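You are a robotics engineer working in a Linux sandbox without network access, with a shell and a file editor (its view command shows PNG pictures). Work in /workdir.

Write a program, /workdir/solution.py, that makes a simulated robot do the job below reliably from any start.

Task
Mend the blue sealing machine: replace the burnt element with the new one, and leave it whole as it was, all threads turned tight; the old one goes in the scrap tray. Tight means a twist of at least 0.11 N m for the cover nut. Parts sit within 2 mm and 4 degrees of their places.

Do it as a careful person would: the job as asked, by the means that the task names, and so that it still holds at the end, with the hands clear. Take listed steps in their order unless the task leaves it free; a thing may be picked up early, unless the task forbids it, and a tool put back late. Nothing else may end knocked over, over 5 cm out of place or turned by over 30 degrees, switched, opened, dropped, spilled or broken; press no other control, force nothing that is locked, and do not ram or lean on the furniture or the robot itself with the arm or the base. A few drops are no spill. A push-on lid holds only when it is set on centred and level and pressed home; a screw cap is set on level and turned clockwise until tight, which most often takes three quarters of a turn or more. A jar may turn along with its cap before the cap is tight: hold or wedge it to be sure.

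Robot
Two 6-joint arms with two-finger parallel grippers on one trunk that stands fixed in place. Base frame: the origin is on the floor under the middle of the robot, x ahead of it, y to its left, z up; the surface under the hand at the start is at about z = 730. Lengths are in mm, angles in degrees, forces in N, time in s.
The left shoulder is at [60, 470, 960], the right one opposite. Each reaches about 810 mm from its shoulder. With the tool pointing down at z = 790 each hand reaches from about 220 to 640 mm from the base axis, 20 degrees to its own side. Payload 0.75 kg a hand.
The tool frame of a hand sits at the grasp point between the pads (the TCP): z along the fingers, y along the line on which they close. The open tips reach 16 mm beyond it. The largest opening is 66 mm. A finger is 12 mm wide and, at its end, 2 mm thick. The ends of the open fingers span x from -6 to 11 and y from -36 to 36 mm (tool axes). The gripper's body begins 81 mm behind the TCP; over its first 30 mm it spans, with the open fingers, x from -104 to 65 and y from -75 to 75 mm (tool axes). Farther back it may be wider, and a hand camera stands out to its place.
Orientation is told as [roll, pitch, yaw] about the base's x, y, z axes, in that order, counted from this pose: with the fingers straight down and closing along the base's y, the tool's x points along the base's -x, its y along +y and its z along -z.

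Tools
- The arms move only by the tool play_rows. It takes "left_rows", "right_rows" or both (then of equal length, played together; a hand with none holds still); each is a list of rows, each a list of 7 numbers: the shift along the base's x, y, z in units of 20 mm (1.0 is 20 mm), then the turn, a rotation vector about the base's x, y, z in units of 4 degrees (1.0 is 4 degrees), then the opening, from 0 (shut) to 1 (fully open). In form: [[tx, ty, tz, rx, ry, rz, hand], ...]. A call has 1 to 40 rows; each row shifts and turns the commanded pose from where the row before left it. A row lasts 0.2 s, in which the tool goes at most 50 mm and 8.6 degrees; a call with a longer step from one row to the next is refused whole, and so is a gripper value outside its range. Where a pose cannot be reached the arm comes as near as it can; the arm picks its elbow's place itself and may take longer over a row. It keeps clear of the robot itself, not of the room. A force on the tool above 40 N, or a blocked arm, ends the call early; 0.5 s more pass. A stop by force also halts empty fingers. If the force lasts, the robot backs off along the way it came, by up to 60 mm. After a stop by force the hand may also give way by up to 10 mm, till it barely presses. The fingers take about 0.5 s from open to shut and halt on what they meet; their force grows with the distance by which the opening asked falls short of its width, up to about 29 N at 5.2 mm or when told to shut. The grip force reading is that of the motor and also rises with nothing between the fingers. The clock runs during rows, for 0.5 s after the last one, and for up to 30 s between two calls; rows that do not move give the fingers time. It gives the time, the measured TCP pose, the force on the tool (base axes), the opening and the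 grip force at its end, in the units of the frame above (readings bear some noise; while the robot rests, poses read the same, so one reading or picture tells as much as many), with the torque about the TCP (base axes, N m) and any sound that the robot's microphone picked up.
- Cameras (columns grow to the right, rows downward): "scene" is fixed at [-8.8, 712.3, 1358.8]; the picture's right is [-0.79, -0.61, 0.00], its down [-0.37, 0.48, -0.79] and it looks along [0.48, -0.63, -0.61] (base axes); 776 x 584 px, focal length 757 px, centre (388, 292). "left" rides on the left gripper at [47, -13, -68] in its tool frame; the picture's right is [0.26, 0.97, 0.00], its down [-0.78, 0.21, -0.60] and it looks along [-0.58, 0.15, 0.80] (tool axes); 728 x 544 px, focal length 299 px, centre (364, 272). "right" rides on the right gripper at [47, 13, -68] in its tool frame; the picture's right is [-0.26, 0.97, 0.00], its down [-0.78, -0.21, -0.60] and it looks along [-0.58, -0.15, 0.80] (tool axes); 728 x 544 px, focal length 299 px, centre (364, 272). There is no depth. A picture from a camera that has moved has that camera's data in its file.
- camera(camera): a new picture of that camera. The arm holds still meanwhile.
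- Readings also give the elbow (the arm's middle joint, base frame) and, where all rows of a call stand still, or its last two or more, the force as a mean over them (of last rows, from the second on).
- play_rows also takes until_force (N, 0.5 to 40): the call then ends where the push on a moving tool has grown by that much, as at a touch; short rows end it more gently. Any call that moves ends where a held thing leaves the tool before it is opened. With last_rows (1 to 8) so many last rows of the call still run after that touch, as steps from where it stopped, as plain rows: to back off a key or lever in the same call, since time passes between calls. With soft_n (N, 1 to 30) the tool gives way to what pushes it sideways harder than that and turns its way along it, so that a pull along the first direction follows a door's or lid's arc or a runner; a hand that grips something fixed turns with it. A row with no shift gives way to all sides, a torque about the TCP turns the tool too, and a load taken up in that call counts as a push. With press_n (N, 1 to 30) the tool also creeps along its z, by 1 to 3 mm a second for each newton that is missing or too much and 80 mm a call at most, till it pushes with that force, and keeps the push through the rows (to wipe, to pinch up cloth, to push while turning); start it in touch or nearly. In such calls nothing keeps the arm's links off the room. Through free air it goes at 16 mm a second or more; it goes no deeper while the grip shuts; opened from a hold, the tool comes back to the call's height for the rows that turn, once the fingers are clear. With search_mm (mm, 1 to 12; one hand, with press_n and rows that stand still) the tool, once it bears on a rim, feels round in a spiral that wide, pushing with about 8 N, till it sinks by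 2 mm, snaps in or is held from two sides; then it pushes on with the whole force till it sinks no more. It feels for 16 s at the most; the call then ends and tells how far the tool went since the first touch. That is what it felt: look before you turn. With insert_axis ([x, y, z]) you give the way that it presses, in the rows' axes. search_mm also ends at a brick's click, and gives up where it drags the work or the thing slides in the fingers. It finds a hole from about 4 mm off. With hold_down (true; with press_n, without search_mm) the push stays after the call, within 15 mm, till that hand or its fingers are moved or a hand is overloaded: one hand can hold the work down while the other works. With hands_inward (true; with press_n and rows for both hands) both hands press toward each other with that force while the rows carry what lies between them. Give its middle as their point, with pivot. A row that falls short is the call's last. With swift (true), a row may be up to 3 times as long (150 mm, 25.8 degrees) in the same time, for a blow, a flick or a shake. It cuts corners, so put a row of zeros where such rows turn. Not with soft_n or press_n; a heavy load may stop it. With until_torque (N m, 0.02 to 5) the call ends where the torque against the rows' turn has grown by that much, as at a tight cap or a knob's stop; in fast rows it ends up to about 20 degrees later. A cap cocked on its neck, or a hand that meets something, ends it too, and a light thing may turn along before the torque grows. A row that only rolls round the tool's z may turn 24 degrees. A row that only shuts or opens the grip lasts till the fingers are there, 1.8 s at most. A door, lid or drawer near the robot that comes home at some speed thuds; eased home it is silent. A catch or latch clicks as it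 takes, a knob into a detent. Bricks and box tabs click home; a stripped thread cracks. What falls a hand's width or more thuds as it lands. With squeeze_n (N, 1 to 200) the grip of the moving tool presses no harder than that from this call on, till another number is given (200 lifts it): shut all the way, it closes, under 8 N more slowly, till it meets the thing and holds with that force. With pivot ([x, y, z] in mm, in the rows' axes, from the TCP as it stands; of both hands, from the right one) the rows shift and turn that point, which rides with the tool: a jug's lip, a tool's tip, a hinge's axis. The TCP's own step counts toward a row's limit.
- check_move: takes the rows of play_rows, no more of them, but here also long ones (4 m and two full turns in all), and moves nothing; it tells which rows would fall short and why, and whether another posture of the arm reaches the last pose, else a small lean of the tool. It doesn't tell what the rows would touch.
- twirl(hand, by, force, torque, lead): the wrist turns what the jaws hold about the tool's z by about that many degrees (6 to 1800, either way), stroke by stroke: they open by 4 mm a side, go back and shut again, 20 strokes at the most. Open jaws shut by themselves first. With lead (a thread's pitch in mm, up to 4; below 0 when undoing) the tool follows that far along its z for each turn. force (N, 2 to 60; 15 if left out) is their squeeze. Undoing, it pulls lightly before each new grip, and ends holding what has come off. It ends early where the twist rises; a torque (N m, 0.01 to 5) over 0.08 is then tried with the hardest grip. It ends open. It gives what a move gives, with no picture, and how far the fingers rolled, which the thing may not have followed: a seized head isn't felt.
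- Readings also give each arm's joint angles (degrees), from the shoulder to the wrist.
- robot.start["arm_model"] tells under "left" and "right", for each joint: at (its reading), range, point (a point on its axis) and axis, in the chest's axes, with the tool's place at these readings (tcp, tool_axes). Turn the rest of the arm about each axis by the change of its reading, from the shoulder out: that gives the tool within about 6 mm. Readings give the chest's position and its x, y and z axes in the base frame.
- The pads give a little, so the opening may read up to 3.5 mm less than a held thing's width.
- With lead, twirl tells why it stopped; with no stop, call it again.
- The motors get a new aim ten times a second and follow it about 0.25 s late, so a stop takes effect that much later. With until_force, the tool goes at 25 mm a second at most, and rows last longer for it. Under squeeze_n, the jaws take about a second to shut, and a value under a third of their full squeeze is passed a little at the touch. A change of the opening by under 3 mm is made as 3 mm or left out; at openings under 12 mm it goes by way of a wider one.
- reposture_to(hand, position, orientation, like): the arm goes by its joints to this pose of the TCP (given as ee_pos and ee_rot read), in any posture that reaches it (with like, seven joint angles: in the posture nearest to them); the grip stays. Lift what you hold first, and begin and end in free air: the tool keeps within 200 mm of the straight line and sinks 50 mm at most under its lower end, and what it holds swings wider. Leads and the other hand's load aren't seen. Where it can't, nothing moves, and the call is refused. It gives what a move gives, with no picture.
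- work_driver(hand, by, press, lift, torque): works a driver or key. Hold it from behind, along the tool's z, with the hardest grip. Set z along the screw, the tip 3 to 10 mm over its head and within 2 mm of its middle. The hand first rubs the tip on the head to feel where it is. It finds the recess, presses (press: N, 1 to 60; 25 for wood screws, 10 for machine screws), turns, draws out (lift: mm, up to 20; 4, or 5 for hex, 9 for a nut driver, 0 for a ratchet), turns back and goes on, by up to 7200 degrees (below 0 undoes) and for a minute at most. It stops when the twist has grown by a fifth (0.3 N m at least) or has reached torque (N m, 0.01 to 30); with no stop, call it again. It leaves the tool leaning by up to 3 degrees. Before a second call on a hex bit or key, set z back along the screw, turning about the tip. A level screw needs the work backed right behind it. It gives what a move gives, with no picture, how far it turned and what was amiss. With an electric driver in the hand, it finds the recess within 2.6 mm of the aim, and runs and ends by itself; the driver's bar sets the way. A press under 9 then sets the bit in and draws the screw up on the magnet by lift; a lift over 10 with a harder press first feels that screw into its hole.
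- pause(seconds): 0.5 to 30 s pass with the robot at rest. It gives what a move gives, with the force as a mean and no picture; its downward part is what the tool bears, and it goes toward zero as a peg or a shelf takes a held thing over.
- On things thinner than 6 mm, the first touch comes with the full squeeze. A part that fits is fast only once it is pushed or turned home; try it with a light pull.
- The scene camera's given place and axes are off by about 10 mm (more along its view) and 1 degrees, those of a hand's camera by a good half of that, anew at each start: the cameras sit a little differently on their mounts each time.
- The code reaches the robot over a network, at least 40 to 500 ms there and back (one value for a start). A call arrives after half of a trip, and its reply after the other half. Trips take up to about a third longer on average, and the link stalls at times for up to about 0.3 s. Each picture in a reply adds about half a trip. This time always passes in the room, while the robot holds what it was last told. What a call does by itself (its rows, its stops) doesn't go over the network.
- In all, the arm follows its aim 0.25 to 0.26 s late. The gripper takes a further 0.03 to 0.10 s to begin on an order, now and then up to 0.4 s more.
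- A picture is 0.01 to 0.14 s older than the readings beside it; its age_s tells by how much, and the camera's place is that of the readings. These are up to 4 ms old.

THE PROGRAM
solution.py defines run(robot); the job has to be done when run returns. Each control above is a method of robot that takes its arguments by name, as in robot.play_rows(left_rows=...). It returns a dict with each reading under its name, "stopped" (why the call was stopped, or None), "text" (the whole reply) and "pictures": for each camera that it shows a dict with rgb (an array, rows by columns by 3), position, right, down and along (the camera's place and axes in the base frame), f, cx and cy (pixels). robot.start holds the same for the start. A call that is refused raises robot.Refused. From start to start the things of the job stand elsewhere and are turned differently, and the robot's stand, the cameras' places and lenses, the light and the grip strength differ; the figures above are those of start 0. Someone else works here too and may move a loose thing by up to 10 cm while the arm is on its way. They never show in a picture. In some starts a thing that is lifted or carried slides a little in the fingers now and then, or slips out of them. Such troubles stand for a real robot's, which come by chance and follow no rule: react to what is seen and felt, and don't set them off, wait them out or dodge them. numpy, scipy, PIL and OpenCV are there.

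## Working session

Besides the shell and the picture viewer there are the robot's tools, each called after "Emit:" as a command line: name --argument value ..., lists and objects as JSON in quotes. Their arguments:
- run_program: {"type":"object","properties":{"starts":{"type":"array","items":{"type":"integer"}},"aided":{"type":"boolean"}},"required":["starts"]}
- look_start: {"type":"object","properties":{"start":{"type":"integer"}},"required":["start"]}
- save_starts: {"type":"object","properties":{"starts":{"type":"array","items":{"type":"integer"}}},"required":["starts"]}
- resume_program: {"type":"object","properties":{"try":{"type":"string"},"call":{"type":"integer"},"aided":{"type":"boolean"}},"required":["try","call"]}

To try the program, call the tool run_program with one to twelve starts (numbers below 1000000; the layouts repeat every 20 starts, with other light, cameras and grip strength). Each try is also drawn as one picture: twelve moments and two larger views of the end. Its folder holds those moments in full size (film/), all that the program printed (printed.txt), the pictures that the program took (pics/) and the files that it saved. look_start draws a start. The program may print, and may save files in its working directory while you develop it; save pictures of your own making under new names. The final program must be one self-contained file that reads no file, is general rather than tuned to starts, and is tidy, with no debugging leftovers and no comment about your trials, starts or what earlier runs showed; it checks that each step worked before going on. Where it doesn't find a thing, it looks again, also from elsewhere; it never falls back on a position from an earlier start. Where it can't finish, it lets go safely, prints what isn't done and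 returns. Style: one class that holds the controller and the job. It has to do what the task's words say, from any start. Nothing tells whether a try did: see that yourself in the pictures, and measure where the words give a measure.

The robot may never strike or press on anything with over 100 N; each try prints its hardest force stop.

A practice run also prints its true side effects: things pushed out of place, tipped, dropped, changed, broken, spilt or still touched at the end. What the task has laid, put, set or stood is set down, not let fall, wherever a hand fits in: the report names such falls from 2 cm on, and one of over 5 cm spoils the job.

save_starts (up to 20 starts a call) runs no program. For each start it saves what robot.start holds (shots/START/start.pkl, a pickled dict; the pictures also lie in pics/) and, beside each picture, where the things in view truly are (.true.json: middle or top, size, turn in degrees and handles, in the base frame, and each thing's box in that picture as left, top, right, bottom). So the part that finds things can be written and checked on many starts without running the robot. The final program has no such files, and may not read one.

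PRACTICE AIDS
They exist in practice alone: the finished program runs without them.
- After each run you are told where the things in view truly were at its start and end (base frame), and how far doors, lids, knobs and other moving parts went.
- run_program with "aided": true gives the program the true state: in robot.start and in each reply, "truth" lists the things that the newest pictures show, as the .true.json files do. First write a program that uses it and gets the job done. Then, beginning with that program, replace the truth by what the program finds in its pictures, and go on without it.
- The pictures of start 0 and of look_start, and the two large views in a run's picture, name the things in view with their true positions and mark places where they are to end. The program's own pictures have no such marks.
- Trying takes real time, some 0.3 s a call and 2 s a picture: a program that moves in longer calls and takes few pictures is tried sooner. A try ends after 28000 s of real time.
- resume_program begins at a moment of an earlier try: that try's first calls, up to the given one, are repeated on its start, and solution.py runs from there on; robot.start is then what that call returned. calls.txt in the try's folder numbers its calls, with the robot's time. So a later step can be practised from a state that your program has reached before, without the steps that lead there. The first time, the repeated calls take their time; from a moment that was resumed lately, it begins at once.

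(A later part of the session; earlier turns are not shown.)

```bash
cd /workdir; cat dev/model.py; cat dev/debug.py
```

```text
# ---- the things of the job and the arm ----

# The sealer's frame lies on the work board under the middle of its body, y away from the hinge, z up.
# A part's frame lies in the middle of its underside, y along its length. The robot's trunk is in the base frame.
BOARD_Z = 740.0
DECK, PLATE, BED, STRIP = 57.0, 59.0, 63.0, 67.0
RIDGE_TOP, STUD_TOP, POST_TOP = 70.0, 71.5, 75.0
THREAD, PITCH = 6.0, 1.0
STUDS = [(-28.0, 42.0), (28.0, -42.0)]
POSTS = [(0.0, 88.0), (0.0, -88.0)]
NUTS, CAPS, ELEMENTS = ("nut 1", "nut 2"), ("cap 1", "cap 2"), ("old element", "new element")
OLD, NEW = ELEMENTS
HOMES = {**{nut: frame((*stud, PLATE)) for nut, stud in zip(NUTS, STUDS)},
         **{cap: frame((*post, STRIP)) for cap, post in zip(CAPS, POSTS)},
         "cover": frame((0, 0, DECK)), OLD: frame((0, 0, BED)), NEW: frame((0, 0, BED))}

BODY = box((-40, -135, 0), (40, 135, DECK), 4)
EYELETS = [lathe([(5.75, 3.9), (5.75, 4)], post, 24) for post in POSTS]
TIP = 16.0
FINGER_END = np.array([(-2.15, 0.26, TIP), (7.75, 0.26, TIP), (8.15, 1.5, TIP), (-2.15, 1.5, TIP),
                       (-5.45, 0.26, -14), (10.25, 0.26, -14), (14.45, 13.75, -14), (-5.45, 13.75, -14)])
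FINGER_ROOT = np.array([*FINGER_END[4:], (-20, 0.26, -60), (15, 0.26, -60), (27, 36, -45), (-11, 36, -45)])
FINGER_LINK = np.array(box((-14, 8, -70), (12, 62, -24)))
FINGERS = {"finger 0": -1, "finger 1": 1}
SHAPES = {
    "sealer": [
        solid(BODY, "blue", lambda x, y, z: (z > 8) & (abs(y) > 75)),
        solid(BODY, "blue", lambda x, y, z: (z > 8) & (abs(y) <= 75), hides=False, under=("cover",)),
        solid(box((-21, -137, DECK), (21, -115, 109))),
        solid(box((-16, -365, 86), (16, -115, 116))),
        solid(box((-8, -325, 110), (8, -180, 134))),
        solid(box((-51, -102, 18), (-40, -78, 42))),
        solid(box((-4.3, -98, BED - 1), (4.3, 98, BED)), "not blue", under=ELEMENTS),
        *(solid(lathe([(2.4, BED), (2.4, 72), (1.3, POST_TOP)], post, 20), "brown", lambda x, y, z: z > BED + 1,
                under=ELEMENTS, spacing=1) for post in POSTS),
        *(solid(lathe([(3, DECK), (3, STUD_TOP - 0.7), (2.3, STUD_TOP)], stud, 20), "not blue",
                lambda x, y, z: z > DECK + 3, under=("cover",), spacing=1) for stud in STUDS)],
    "nut": [solid(lathe([(10.75, 4.8), (11.15, 5.3), (11.15, 16.3), (10.75, 17)]), "any"),
            solid(lathe([(3.1, 16.9), (3.1, 17)], sides=20), "dark", hides=False, spacing=1)],
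    "cap": [solid(lathe([(7.65, 0), (7.97, 13.7), (7.1, 15)]), "red")],
    "cover": [
        solid(box((-38, -70, 0), (38, 70, 2)), "steel", lambda x, y, z: (abs(x) > 13) & (abs(x) < 35)),
        solid(box((-38, -70, 0), (38, 70, 2)), "steel", lambda x, y, z: abs(x) > 37, hides=False, under=("cover",)),
        solid(box((-11, -70, 2), (11, 70, RIDGE_TOP - DECK)), "brown", lambda x, y, z: (z > 12.9) & (abs(y) < 69)),
        *(solid(lathe([(3.8, 0.9), (3.8, 1.1)], stud, 24), "any", hides=False, under=("cover",), spacing=1)
          for stud in STUDS)],
    "old": [solid(box((-7, -98, 0), (7, 98, 4)), "dark", under=(OLD,)),
            *(solid(eyelet, "yellow", hides=False, under=CAPS, spacing=1) for eyelet in EYELETS)],
    "new": [solid(box((-7, -98, 0), (7, 98, 4))),
            solid(box((-7, -98, 3.9), (7, 98, 4)), "pale", hides=False, under=("cover",)),
            *(solid(eyelet, "not pale", hides=False, under=CAPS) for eyelet in EYELETS),
            *(solid(lathe([(2.85, 3.9), (2.85, 4)], post, 20), "dark", hides=False, under=(NEW,), spacing=0.7)
              for post in POSTS)],
    "blocks": [solid(box((-5, y - 5, -14), (5, y + 5, -0.5))) for y in (-60, 60)],
    "trunk": [solid(box((-200, -700, BOARD_Z), (180, 700, 850)), spacing=100)],
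    "tray": [solid([p for x in (-30, 30) for y in (-115, 115) for p in lathe([(10, 0), (10, 22)], (x, y), 16)],
                   "yellow", lambda x, y, z: z > 21, hides=False),
             solid(box((-35, -120, 0), (35, 120, 4)))],
    **{finger: [solid(FINGER_END * (1, side, 1), "dark", lambda x, y, z: (z > -13.9) & ((x > 0) | (abs(y) < 0.3))),
                solid(FINGER_ROOT * (1, side, 1)), solid(FINGER_LINK * (1, side, 1))]
       for finger, side in FINGERS.items()},
}
# For each kind of thing: colours, and points in its frame that show them.
MARKS = {
    "whole sealer": [("blue", dots((-30, -18, 18, 30), (-105, -85, 80, 95, 110, 125), DECK)),
                     ("blue", dots((-12, 12), (-135, -150, -165, -180), 100)),
                     ("not blue", dots((-20, 0, 20), (-50, -25, 0, 25, 50), 65) + dots((0,), (230, 260), 65)),
                     ("red", dots((0,), (-88, 88), 78))],
    "sealer": [("blue", dots((-34, -20, 20, 34), (-108, -90, 80, 104, 128), DECK)), ("not blue", rim(50, 145, DECK))],
    "nut": [("grey", lathe([(7, 17)], sides=12)), ("not grey", lathe([(21, 17)], sides=16))],
    "cap": [("red", lathe([(4, 15)], sides=8)), ("not red", lathe([(17, 15)], sides=16))],
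    "cover": [("grey", dots((-33, -18, 18, 33), range(-64, 65, 16), 2)), ("not grey", rim(45, 77, 2)),
              ("brown", dots((-6, 6), range(-64, 65, 16), 13))],
    "old": [("dim", dots((-3, 3), range(-75, 76, 15), 4)), ("not dim", rim(13, 105, 4)),
            ("yellow", dots((-4, 4), (-88, 88), 4))],
    "new": [("pale", dots((-4, 4), range(-75, 76, 15), 4)), ("not pale", dots((-13, 13), range(-90, 91, 20), 4)),
            ("pale", dots((-4, 4), (-78, 78), 4)),
            ("not pale", dots((-3, 3), (-104, 104), 4) + dots((0,), (-88, 88), 4))],
    "tray": [("yellow", rim(32, 117, 20)), ("not yellow", rim(50, 135, 20))],
}
WOOD = np.array([168.0, 148.0, 112.0])
TWINS = {name: other for pair in (NUTS, CAPS, ELEMENTS) for name, other in (pair, pair[::-1])}

# For each kind of part: the grasp point in its frame, its width and the opening to come with.
GRIPS = {"nut": ((2, 0, 22), 22.5, 32), "cap": ((0, 0, 19), 16, 27), "cover": ((0, 0, 21), 22, 34),
         "old": ((0, 0, 13.5), 14, 26), "new": ((0, 48, 13.5), 14, 26)}
# Heights of a part's underside: where it meets the tips of its pins, and where it comes to rest on them.
SEATS = {"nut": (STUD_TOP - 0.8, PLATE + THREAD), "cap": (POST_TOP, STRIP), "cover": (STUD_TOP, DECK),
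         "new": (POST_TOP, BED)}
STROKE = 334.0  # the wrist's longest turn
TIGHT = 0.12  # N m
LEAN = 22.0  # of the hand, where it cannot come square to a part
TRAVEL_Z = 145.0
REACH = (260.0, 560.0)  # level distances from the shoulder at which the hand works well
# Places round the sealer from which the board is looked over.
LOOKOUTS = [(-165, 40), (-10, 240), (-110, -330), (-90, 60), (-110, -130), (-110, 260), (70, 100), (70, -150)]
STEPS = [("calibrate", "arm"), ("locate", "tray"), ("survey", NEW),
         *(("park", name) for name in (*NUTS, "cover", *CAPS)), ("scrap", OLD),
         *(("fit", name) for name in (NEW, *CAPS, "cover")), *(("tighten", nut) for nut in NUTS), ("inspect", "sealer")]

# The arm: which of the seven readings are joints, and per joint the range left spare, its dead band,
# the lead that bears the arm's weight (all degrees) and its stiffness (N m a radian).
DOWN = np.diag([-1.0, 1.0, -1.0])
JOINTS = [0, 1, 3, 4, 5, 6]
SPARE = np.array([3, 3, 3, 3, 3, 10])
FRICTION = np.array([0.22, 0.65, 0.35, 0.25, 0.12, 0.42])
SAG = np.array([0.0, -0.68, -0.5, 0.0, 0.0, 0.0])
STIFFNESS = np.array([43.0, 265.0, 250.0, 10.0, 37.0, 10.4])
WRIST = np.eye(6)[5]
STILL = np.zeros(6)

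# How far a body may be from where it is believed to be: mm along, and degrees about, its own axes.
LEVEL = (0, 0, 1.2, 0.3, 0.3, 0)
SLID = (2.5, 2.5, 0, 0, 0, 1.0)
PLAY = (0.6, 0.6, 0, 0, 0, 0.3)
ROUND = ("nut", "cap")
STRIPS = ("old", "new")
LOOSE = {**dict.fromkeys(ROUND, (3, 3, 0.3, 0, 0, 0)), **dict.fromkeys(STRIPS, (3, 3, 1, 0, 0, 1.5)),
         "cover": (3, 3, 0.3, 0, 0, 1.5), "tray": (4, 4, 0.3, 0, 0, 2), "sealer": SLID}
ASKEW = {**dict.fromkeys(STRIPS, (3, 3, 2, 1.5, 0, 1.5)), "cover": (3, 3, 2, 1.5, 1.5, 1.5)}
HELD = {**dict.fromkeys(ROUND, (2, 0.3, 1, 0, 0, 0)), **dict.fromkeys((*STRIPS, "cover"), (0.5, 2, 1, 1, 0.3, 0.5))}
SLIPPED = {**dict.fromkeys(ROUND, (5, 0, 4, 0, 4, 0)), **dict.fromkeys((*STRIPS, "cover"), (0, 5, 3, 4, 0, 0))}
SEATED = {"nut": (0.3, 0.3, 2, 0, 0, 0), "cap": (0.3, 0.3, 2, 0, 0, 0), "cover": (1, 1, 1, 0.5, 0.5, 0.6),
          "new": (0.4, 0.4, 1, 1, 0, 0.2)}
# The ways in which a thing that is sought may lie: how high over the ground, and how far from that it may be.
LYING = {**dict.fromkeys(ROUND, [(0, (4, 4, 5, 0, 0, 0))]),
         **dict.fromkeys(STRIPS, [(0, (4, 6, 2, 0, 0, 2)), (14, (4, 6, 2, 0, 0, 2)), (5, (4, 6, 8, 4, 0, 2))]),
         **dict.fromkeys(("tray", "sealer"), [(0, (6, 6, 0, 0, 0, 2))]),
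         "cover": [(0, (6, 6, 2, 0, 0, 3)), (0, (6, 6, 8, 5, 5, 3))]}


def kind(name):
    return name if name in SHAPES else name.split()[0]


def upright(position, yaw=0.0):
    """Pose of the tool pointing straight down."""
    return flat(position, yaw) @ frame(axes=DOWN)


def half_size(name):
    return np.abs(SHAPES[kind(name)][0]["corners"][:, :2]).max(0)


def hand_points(opening):
    """Points over the fingers and the gripper's body, in the tool's frame."""
    finger = [corners[:4] + share * (corners[4:] - corners[:4])
              for corners in (FINGER_END, FINGER_ROOT) for share in np.linspace(0, 1, 9)]
    link = dots((-18, 18), (0, 8, 17, 26), -16) + dots((-18, 18), (34, 42), -35)
    finger = np.vstack([*finger, link]) + (0, opening / 2, 0)
    return np.vstack([finger, finger * (1, -1, 1), dots(np.linspace(-104, 65, 12), np.linspace(-75, 75, 11), -81)])


import os as _os
import pickle as _pickle
import traceback as _traceback
from PIL import Image as _Image
np.set_printoptions(precision=2, suppress=True, linewidth=200)
_log = None


def log(*a):
    global _log
    _log = _log or open("log.txt", "w", buffering=1)
    print(*a, file=_log)


class Counted:
    def __init__(self, robot, calls=0):
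        self._robot, self.calls, self.start, self.Refused = robot, calls, robot.start, robot.Refused
        self.truth = {}

    def __getattr__(self, name):
        def call(**k):
            self.calls += 1
            reply = getattr(self._robot, name)(**k)
            if reply.get("truth"):
                self.truth = reply["truth"]
            skip = ("stops so far", "t:", "left_", "right_", "chest", "left joints", "right joints")
            text = " | ".join(l for l in reply["text"].split("\n") if l.strip() and not l.startswith(skip))
            if text and name != "camera":
                log(f"   [{self.calls}] {text[:300]}")
            return reply
        return call


def draw(view, bodies, placed, scale=2):
    image = cv2.resize(view["rgb"], None, fx=scale, fy=scale, interpolation=cv2.INTER_CUBIC).clip(0, 255).astype(np.uint8)
    scene = [(s, p) for b, p in zip(bodies, placed) for s in b]
    for shape, pose in scene:
        if shape["colour"]:
            for p in outline(view, shape, pose, scene)[1]:
                cv2.circle(image, tuple(np.rint(((p + .5) * scale - .5) * 16).astype(int)), 10, (0, 255, 0), -1, cv2.LINE_AA, 4)
    return image


class Dev(Mender):
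    shots = 0
    trace = False

    def __init__(self, robot, state=None):
        if state is None:
            super().__init__(Counted(robot))
        else:
            d = _pickle.load(open("/workdir/runs/" + state + ".pkl", "rb"))
            self.__dict__.update(d["state"])
            self.robot = Counted(robot, d.get("calls", 0))
            Dev.shots = d.get("shots", 0)
            self.__dict__.setdefault("rooms", {})
            self.__dict__.setdefault("absent", set())
            self.__dict__.setdefault("tried", [])
            self.ranges = np.array(robot.start["arm_model"][self.hand]["range"])[JOINTS] if "arm_model" in robot.start else np.array([[-175, 175], [-104, 70], [2, 178], [-175, 175], [-105, 126], [-175, 175]])
            self.todo = [t for t in self.todo if not (t[0] == "fit" and t[1] in NUTS)]

    def truth(self, name):
        return [t["centre"] + [t["yaw"], t["tilt"]] for t in self.robot.truth if name in t["name"] and "yaw" in t and "centre" in t]

    def say(self, tag=""):
        tool = self.where("tool")
        rel = inverse(self.where("sealer")) @ tool
        log(f"{tag} [{self.robot.calls}] t={self.now['t']} p={rel[:3, 3]} yaw={yaw_of(rel):.1f} tilt={np.degrees(rel[:2, 2])} F={self.sense('contact_force')} M={self.sense('moment')} w={self.sense('width')} g={self.sense('gripper_force')} lag={self.aim - self.angles - SAG}")

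    def steer(self, aims, rest=2, **options):
        stopped = super().steer(aims, rest, **options)
        if "sealer" in self.poses and hasattr(self, "angles"):
            self.say("      .")
        return stopped

    def state(self):
        state = {k: v for k, v in self.__dict__.items() if k not in ("robot", "now", "replies")}
        state["replies"] = ""
        state["now"] = {k: v for k, v in self.now.items() if k not in ("pictures", "truth")}
        return state

    def dump(self, name, **more):
        _pickle.dump({"state": self.state(), "calls": self.robot.calls, "shots": Dev.shots, **more}, open(name + ".pkl", "wb"))

    def checkpoint(self, name):
        self.dump(name)
        log("== checkpoint", name, self.robot.calls, self.now["t"])

    def keep(self, view, **more):
        Dev.shots += 1
        slim = {k: v for k, v in view.items() if k not in ("rgb", "soft")}
        jpg = cv2.imencode(".jpg", view["rgb"].clip(0, 255).astype(np.uint8), [cv2.IMWRITE_JPEG_QUALITY, 96, cv2.IMWRITE_JPEG_SAMPLING_FACTOR, cv2.IMWRITE_JPEG_SAMPLING_FACTOR_444])[1]
        self.dump(f"look{Dev.shots:03d}", view=slim, jpg=jpg, truth=self.robot.truth, **more)

    quiet = False

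    def fit_view(self, view, doubts, covariance=None, reaches=(6, 4, 3)):
        steps, covariance, outlines = super().fit_view(view, doubts, covariance, reaches)
        if not Dev.quiet:
            layout = self.layout(steps)
            self.keep(view, doubts=doubts, x=np.ravel(list(steps.values())), placed=[inverse(layout["camera"]) @ layout[n] for n in self.bodies()])
            log(f"look {Dev.shots} [{self.robot.calls}]", " ".join(f"{n}:{share_found(*outlines[n]):.2f}/{outlines[n][0].sum():.0f}{s[np.array(doubts[n]) > 0]}" for n, s in steps.items()))
        return steps, covariance, outlines

    def best_fit(self, name, carrier, poses, doubt, view):
        Dev.quiet = True
        best = super().best_fit(name, carrier, poses, doubt, view)
        Dev.quiet = False
        pose = best[1] if best[1] is None else self.where(carrier) @ best[1]
        self.keep(view, spot=(name, (best[0], pose)))
        log(f"spot {Dev.shots} [{self.robot.calls}] {name} in {carrier} of {len(poses)} {best[0]:.2f}", pose is not None and f"{pose[:3, 3]} yaw {yaw_of(pose):.1f} tilt {tilt_of(pose):.1f}")
        return best

    def sight_sealer(self, *a):
        r = super().sight_sealer(*a)
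        log("sight", r[0], r[1][:3, 3], yaw_of(r[1]))
        return r

    def truths(self):
        short = {"new element": "new", "non-stick cover": "cover", "terminal cap": "cap", "cover nut": "nut", "burnt element": "old", "blue sealing machine": "sealer", "scrap tray": "tray"}
        return " ".join(f"{short[t['name']]}({','.join(str(int(v)) for v in t['centre'])};{t['yaw']:.0f};{t['tilt']:.0f})" for t in self.robot.truth if t["name"] in short and "yaw" in t and "centre" in t)

    def attempt(self, action, *arguments):
        def wrapped(*a):
            try:
                action(*a)
            except Exception as mishap:
                self.mishaps = getattr(self, "mishaps", 0) + 1
                log("== MISHAP", action.__name__, a, repr(mishap), " <- ".join(f.name for f in _traceback.extract_tb(mishap.__traceback__)[::-1]))
                log("   truth", self.truths())
                print(f"mishap t={self.now['t']:.0f} call {self.robot.calls}", action.__name__, *[x for x in a if isinstance(x, str)], str(mishap)[:90])
                self.checkpoint(f"mishap{self.mishaps}")
                raise
        result = super().attempt(wrapped, *arguments)
        if not result and self.todo and action.__name__ == self.todo[0][0]:
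            log("   truth", self.truths())
            todo, self.todo = self.todo, self.todo[1:]
            self.checkpoint("_".join(todo[0]).replace(" ", ""))
            self.todo = todo
        return result

    def see_nut(self, nut):
        super().see_nut(nut)
        log(f"   rise {self.rise(nut):.2f}", self.truth("cover nut"), self.truth("blue"))

    def wrench(self, nut, by, pace, **options):
        result = super().wrench(nut, by, pace, **options)
        log("   wrench", by, result, apply(inverse(self.where("tool")), self.where(nut)[:3, 3]))
        return result
```

```bash
cd /workdir; cat dev/vis.py
```

```text
"""Mends the blue sealing machine: takes it apart, scraps the burnt element, fits the new one and closes it again.

Things are found by their colours and then measured by laying the outlines of their shapes on the pictures' edges.
Lengths are in mm, angles in degrees, forces in N; a pose is a 4 x 4 matrix.
"""
import itertools

import cv2
import numpy as np
from scipy.spatial import ConvexHull
from scipy.spatial.transform import Rotation


# ---- poses ----

def turn(vector):
    """Rotation matrix of a rotation vector in degrees."""
    return Rotation.from_rotvec(vector, degrees=True).as_matrix()


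def turn_vector(matrix):
    return Rotation.from_matrix(matrix).as_rotvec(degrees=True)


def frame(position=(0, 0, 0), axes=None):
    pose = np.eye(4)
    pose[:3, 3] = position
    if axes is not None:
        pose[:3, :3] = axes
    return pose


def nudge(step):
    """Pose of a six-vector: a shift in mm and a rotation vector in degrees."""
    return frame(step[:3], turn(step[3:]))


def gap(start, end):
    """The shift and the turn that lead from one pose to another."""
    return np.r_[end[:3, 3] - start[:3, 3], turn_vector(end[:3, :3] @ start[:3, :3].T)]


def between(start, end, share):
    step = gap(start, end) * share
    return frame(start[:3, 3] + step[:3], turn(step[3:]) @ start[:3, :3])


def flat(position, yaw=0.0):
    """A level pose."""
    return frame(position, turn((0, 0, yaw)))


def yaw_of(pose):
    return np.degrees(np.arctan2(-pose[0, 1], pose[1, 1]))


def raised(pose, height):
    return frame((0, 0, height)) @ pose


def backed(tool, distance):
    return tool @ frame((0, 0, -distance))


def tilt_of(pose):
    return np.degrees(np.arccos(min(abs(pose[2, 2]), 1.0)))


def inverse(pose):
    return frame(-pose[:3, :3].T @ pose[:3, 3], pose[:3, :3].T)


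def apply(pose, points):
    return np.asarray(points, float) @ pose[:3, :3].T + pose[:3, 3]


def unit(vectors):
    return vectors / np.maximum(np.linalg.norm(vectors, axis=-1, keepdims=True), 1e-12)


# ---- shapes and their outlines in a picture ----

def solid(corners, colour=None, keep=None, hides=True, under=(), spacing=1.5):
    """A convex shape: its faces, and points along its edges that may show as its outline.

    The outline is an edge of the colour, where keep(x, y, z) holds and no part named in under covers it.
    """
    corners = np.asarray(corners, float)
    hull = ConvexHull(corners)
    samples = []
    for face, neighbours in enumerate(hull.neighbors):
        for k, other in enumerate(neighbours):
            first, second = hull.equations[face, :3], hull.equations[other, :3]
            if other < face or first @ second > 1 - 1e-7:
                continue
            a, b = corners[np.delete(hull.simplices[face], k)]
            length = np.linalg.norm(b - a)
            count = int(np.ceil(length / spacing))
            for t in (np.arange(count) + 0.5) / count:
                samples.append([*(a + t * (b - a)), *((b - a) / length), *first, *second, length / count / spacing])
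    samples = np.array(samples)
    samples = samples[samples[:, 12] > 0.05]
    if keep is not None:
        samples = samples[keep(*samples[:, :3].T)]
    return {"planes": np.unique(hull.equations.round(6), axis=0), "samples": samples, "corners": corners,
            "colour": colour, "hides": hides, "under": under}


def box(low, high, radius=0.0):
    """The corners of a box with rounded edges."""
    low, high = np.array(low, float) + radius, np.array(high, float) - radius
    arc = np.radians(np.linspace(0, 90, 5))
    octant = np.array([[np.cos(a) * np.cos(b), np.sin(a) * np.cos(b), np.sin(b)] for a in arc for b in arc])
    signs = np.array([[x, y, z] for x in (-1, 1) for y in (-1, 1) for z in (-1, 1)])
    points = [np.where(sign < 0, low, high) + radius * octant * sign for sign in signs]
    return np.unique(np.vstack(points).round(6), axis=0)


def lathe(profile, at=(0, 0), sides=40):
    """The corners of a round body with a profile of radii and heights."""
    angles = np.arange(sides) * 2 * np.pi / sides
    return [[at[0] + r * np.cos(a), at[1] + r * np.sin(a), z] for r, z in profile for a in angles]


def project(view, points):
    return points[..., :2] / np.maximum(points[..., 2:], 1e-3) * view["f"] + view["centre"]


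def rays(view, pixels):
    slopes = (np.asarray(pixels, float) - view["centre"]) / view["f"]
    return np.concatenate([slopes, np.ones_like(slopes[..., :1])], axis=-1)


def hidden(shape, pose, points):
    """Which of the points (camera frame) lie behind or within the shape."""
    back = inverse(pose)
    eye, normals, offsets = back[:3, 3], shape["planes"][:, :3], shape["planes"][:, 3]
    rate = (apply(back, points) - eye) @ normals.T
    rate[np.abs(rate) < 1e-9] = 1e-9
    cross = -(normals @ eye + offsets) / rate
    enter = np.where(rate < 0, cross, 0).max(axis=1)
    leave = np.where(rate > 0, cross, 1).min(axis=1)
    return np.maximum(enter, 0) < np.minimum(leave, 1)


def outline(view, shape, pose, scene):
    """The visible outline of a shape: body points, pixels, outward normals and weights."""
    s = shape["samples"]
    sight = inverse(pose)[:3, 3] - s[:, :3]
    s = s[((s[:, 6:9] * sight).sum(1) > 0) != ((s[:, 9:12] * sight).sum(1) > 0)]
    points = apply(pose, s[:, :3])
    pixels = project(view, points)
    inside = (points[:, 2] > 10) & (pixels > 5).all(1) & (pixels < view["size"] - 6).all(1)
    s, points, pixels = s[inside], points[inside], pixels[inside]
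    along = project(view, points + 0.1 * s[:, 3:6] @ pose[:3, :3].T) - pixels
    normals = unit(along[:, ::-1] * [1, -1])
    plane = np.cross(points, s[:, 3:6] @ pose[:3, :3].T)
    plane *= np.sign((plane * ((s[:, 6:9] + s[:, 9:12]) @ pose[:3, :3].T)).sum(1))[:, None]
    normals *= np.sign((normals * plane[:, :2]).sum(1))[:, None]
    weights = s[:, 12] * np.minimum(np.linalg.norm(along, axis=1) * 4, 1)
    seen = np.ones(len(s), bool)
    for side in (-3, 3):
        probes = rays(view, pixels + side * normals) * (points[:, 2:] * 0.975 - 1)
        for other, other_pose in scene:
            if other is not shape and other["hides"] and seen.any():
                seen[seen] = ~hidden(other, other_pose, probes[seen])
    return s[seen, :3], pixels[seen], normals[seen], weights[seen]


def shade(rgb, colour):
    """How much pixels look like a colour; a step of 1 is a clear edge."""
    if colour.startswith("not "):
        return 1 - shade(rgb, colour[4:])
    r, g, b = np.moveaxis(rgb, -1, 0)
    total = r + g + b + 25
    if colour == "dark":
        return -np.log(np.maximum(r, b) + 15) / 0.55
    if colour == "pale":
        return np.log(np.minimum(r, b) + 15) / 0.55
    if colour == "wood":
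        return np.minimum(shade(rgb, "brown") * 2, 1) * shade(rgb, "not yellow") * shade(rgb, "not red")
    return np.clip({"blue": (b - r) / total / 0.17,
                    "red": ((r - g) / total - 0.12) / 0.16,
                    "yellow": ((g - b) / total - 0.11) / 0.07,
                    "brown": ((r - b) / total - 0.03) / 0.1,
                    "dim": (125 - np.maximum(r, b)) / 30,
                    "grey": (0.11 - np.maximum(np.abs(r - b), 2 * g - r - b) / total) / 0.07}[colour], 0, 1)


def contrast(inner, outer, colour):
    """How clear an edge of the colour there is between two sets of pixels; steel is grey or mirrors anything."""
    if colour == "any":
        return np.linalg.norm(np.log((inner + 15) / (outer + 15)), axis=-1) / 0.55
    if colour == "steel":
        return np.maximum(contrast(inner, outer, "grey"), np.minimum(contrast(inner, outer, "any") / 2, 0.55))
    return shade(inner, colour) - shade(outer, colour)


def pixels_at(image, pixels):
    return cv2.remap(image, pixels.clip(-9, 9999).astype(np.float32), None, cv2.INTER_LINEAR,
                     borderMode=cv2.BORDER_REPLICATE)


def find_edges(view, pixels, normals, colour, reach):
    """Distance along each normal to the edge of the colour, and how clear that edge is."""
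    steps = np.arange(-2 * reach - 8, 2 * reach + 9) / 2
    across = normals[:, None, ::-1] * [1, -1]
    grid = pixels[:, None] + steps[None, :, None] * normals[:, None]
    profile = sum(pixels_at(view["rgb"], grid + side * across) for side in (-1, 0, 1)) / 3
    middle = np.arange(8, len(steps) - 8)
    drop = sum(contrast(profile[:, middle - k], profile[:, middle + k], colour) for k in range(1, 6)) / 5
    best = np.argmax(drop * np.exp(-0.5 * (steps[middle] / (1.2 * reach)) ** 2), axis=1)
    rows = np.arange(len(pixels))[:, None]
    clear = drop[rows[:, 0], best]
    at = middle[best]
    for _ in range(2):
        window = profile[rows, at[:, None] + np.arange(-4, 5)]
        change = np.diff(window, axis=1)
        rate = np.maximum((change * (window[:, -1:] - window[:, :1])).sum(2), 0) ** 2 + 1e-9
        offsets = steps[at] + (rate * np.arange(-3.5, 4)).sum(1) / rate.sum(1) / 2
        at = np.clip(np.rint((offsets - steps[0]) * 2).astype(int), 4, len(steps) - 5)
    return offsets, np.clip((clear - 0.2) / 0.4, 0, 1)


def best_step(view, shapes, scene, pivot, doubt):
    """The step of a frame, on a grid as wide as the doubt, that lays the shapes in it best on edges."""
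    pitches = np.maximum(np.array(doubt) / 4, 1.0)
    counts = (2.5 * np.array(doubt) / pitches).astype(int)
    cells = np.prod(2 * counts + 1)
    chosen = np.random.default_rng(0).choice(cells, min(cells, 6000), replace=False)
    steps = (np.stack(np.unravel_index(chosen, 2 * counts + 1), axis=1) - counts) * pitches
    turns, score = turn(steps[:, 3:]), np.full(len(steps), 1e-3)
    for shape, pose in shapes:
        points, _, normals, weights = (values[::3] for values in outline(view, shape, pose, scene))
        if len(points):
            moved = apply(inverse(pivot) @ pose, points) @ turns.transpose(0, 2, 1) + steps[:, None, :3]
            pixels = project(view, apply(pivot, moved))
            inner, outer = (pixels_at(view["soft"], pixels + side * normals) for side in (-3, 3))
            score += np.clip(contrast(inner, outer, shape["colour"]), 0, 1) @ weights
    return steps[np.argmax(score * np.exp(-0.01 * ((steps / np.maximum(doubt, 0.1)) ** 2).sum(1)))]


def fit(view, bodies, poses, start, covariance, reaches):
    """Lays the outlines of bodies on the edges of a picture.

    poses(x) gives each body's pose in the camera frame; x holds six-vectors, expected at zero with this covariance.
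    Returns x, its new covariance, and for each shift in x the length of outline that tells of it: expected and found.
    """
    x, known = start, np.linalg.inv(covariance)
    for reach in reaches:
        placed = poses(x)
        moved = [poses(x + step) for step in 1e-3 * np.eye(len(x))]
        scene = [(shape, pose) for body, pose in zip(bodies, placed) for shape in body]
        edges = []
        for index, body in enumerate(bodies):
            for shape in (shape for shape in body if shape["colour"]):
                points, pixels, normals, lengths = outline(view, shape, placed[index], scene)
                if len(points):
                    gaps, clear = find_edges(view, pixels, normals, shape["colour"], reach)
                    shifts = np.array([project(view, apply(other[index], points)) - pixels for other in moved])
                    slopes = (shifts * normals).sum(2).T / 1e-3
                    edges.append((gaps, slopes, lengths, lengths * clear))
        if not edges:
            return start, covariance, *np.zeros((2, len(x) // 6, 3))
        gaps, slopes, lengths, weights = map(np.concatenate, zip(*edges))
        step, scale = np.zeros(len(x)), max(0.7, reach / 4)
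        for _ in range(8):
            trust = weights / (1 + ((gaps - slopes @ step) / scale) ** 2) ** 1.5 / scale
            information = known + slopes.T @ (slopes * trust[:, None])
            step = np.linalg.solve(information, slopes.T @ (trust * gaps) - known @ x)
        x = x + step
    found = weights * (np.abs(gaps - slopes @ step) < 1.3)
    tells = unit(slopes.reshape(len(gaps), -1, 6)[..., :3].round(4)) ** 2
    return x, np.linalg.inv(information), np.tensordot(lengths, tells, 1), np.tensordot(found, tells, 1)


def share_found(expected, found, least=12):
    """How much of an outline was found; little if it is short, or if nothing of it shows where the body ends."""
    return min(found.sum() / max(expected.sum(), least), 0.2 + (found[1] + 2) / (expected[1] + 2))


# ---- seeking a thing by its colours ----

def guessed(guess):
    """Pose of a guess: a position, two tilts and a yaw."""
    return frame(guess[:3], Rotation.from_euler("xyz", guess[3:], degrees=True).as_matrix())


def scatter(middle, extents, count):
    """Guesses strewn evenly round a middle."""
    return middle + np.random.default_rng(0).uniform(-1, 1, (count, 6)) * extents


def likeness(view, colour):
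    """How much each pixel looks like a colour, from 0 to 1; pale is what is paler than its surroundings."""
    if colour.startswith("not "):
        return 1 - likeness(view, colour[4:])
    if colour != "pale":
        return shade(view["soft"], colour)
    around = cv2.medianBlur(view["soft"].clip(0, 255).astype(np.uint8), 81).astype(np.float32)
    return np.clip(2.5 * contrast(view["soft"], around, colour) - 0.5, 0, 1)


def mark_scorer(view, camera, marks, screens=()):
    """A function that tells, for guesses of a thing's pose, how well the picture shows its marks.

    A mark is a colour and points in the thing's frame. Points behind a screen or off the picture count a little.
    """
    coarse = np.stack(np.meshgrid(*(np.arange(2, size, 4) for size in view["size"])), axis=-1)
    blind = np.zeros(coarse.shape[:2], np.uint8)
    for shape, pose in screens:
        blind |= hidden(shape, pose, 1000 * rays(view, coarse.reshape(-1, 2))).reshape(blind.shape)
    blind = cv2.resize(blind, view["size"].tolist(), interpolation=cv2.INTER_NEAREST)
    planes = [np.pad(np.where(blind, 0.4, likeness(view, colour)), 1, constant_values=0.4) for colour, _ in marks]
    back = inverse(camera)

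    def score(guesses):
        if len(guesses) > 10000:
            return np.concatenate([score(part) for part in np.array_split(guesses, 20)])
        axes = back[:3, :3] @ Rotation.from_euler("xyz", guesses[:, 3:], degrees=True).as_matrix()
        scores = np.ones(len(guesses))
        for plane, (_, points) in zip(planes, marks):
            pixels = project(view, np.array(points) @ axes.transpose(0, 2, 1) + apply(back, guesses[:, None, :3]))
            pixels = np.rint(pixels.clip(-1, view["size"])).astype(int) + 1
            scores *= 0.05 + 0.95 * plane[pixels[..., 1], pixels[..., 0]].mean(1)
        return scores ** (1 / len(marks))

    return score


def leaders(guesses, scores, count):
    """So many of the best guesses that differ in place or face opposite ways, and their scores."""
    chosen, left = [], np.argsort(-scores)[:20000]
    while len(left) and len(chosen) < count:
        chosen.append(left[0])
        apart = guesses[left] - guesses[left[0]]
        left = left[(np.hypot(apart[:, 0], apart[:, 1]) > 18) | (np.cos(np.radians(apart[:, 5])) < -0.5)]
    return guesses[chosen], scores[chosen]


def climb(score, guesses, strides, count):
    """Improves the best guesses by random steps that get shorter; gives so many leaders."""
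    chance = np.random.default_rng(0)
    guesses, scores = leaders(guesses, score(guesses), 60)
    for share in 0.85 ** np.arange(16):
        trials = guesses[:, None] + share * np.array(strides) * chance.normal(size=(len(guesses), 40, 6))
        trials[:, 0] = guesses
        scores = score(trials.reshape(-1, 6)).reshape(len(guesses), -1)
        guesses, scores = trials[np.arange(len(trials)), scores.argmax(1)], scores.max(1)
    return leaders(guesses, scores, count)


def dots(xs, ys, z):
    return [(x, y, z) for x in xs for y in ys]


def patch(x, y):
    """Points all over a rectangle on the ground."""
    return dots(np.linspace(-x, x, 9), np.linspace(-y, y, 13), 0)


def rim(x, y, z):
    """Points round a rectangle, as many on its ends as on its sides."""
    shares = np.linspace(-0.85, 0.85, 7)
    return dots((-x, x), shares * y, z) + dots(shares * x, (-y, y), z)
```

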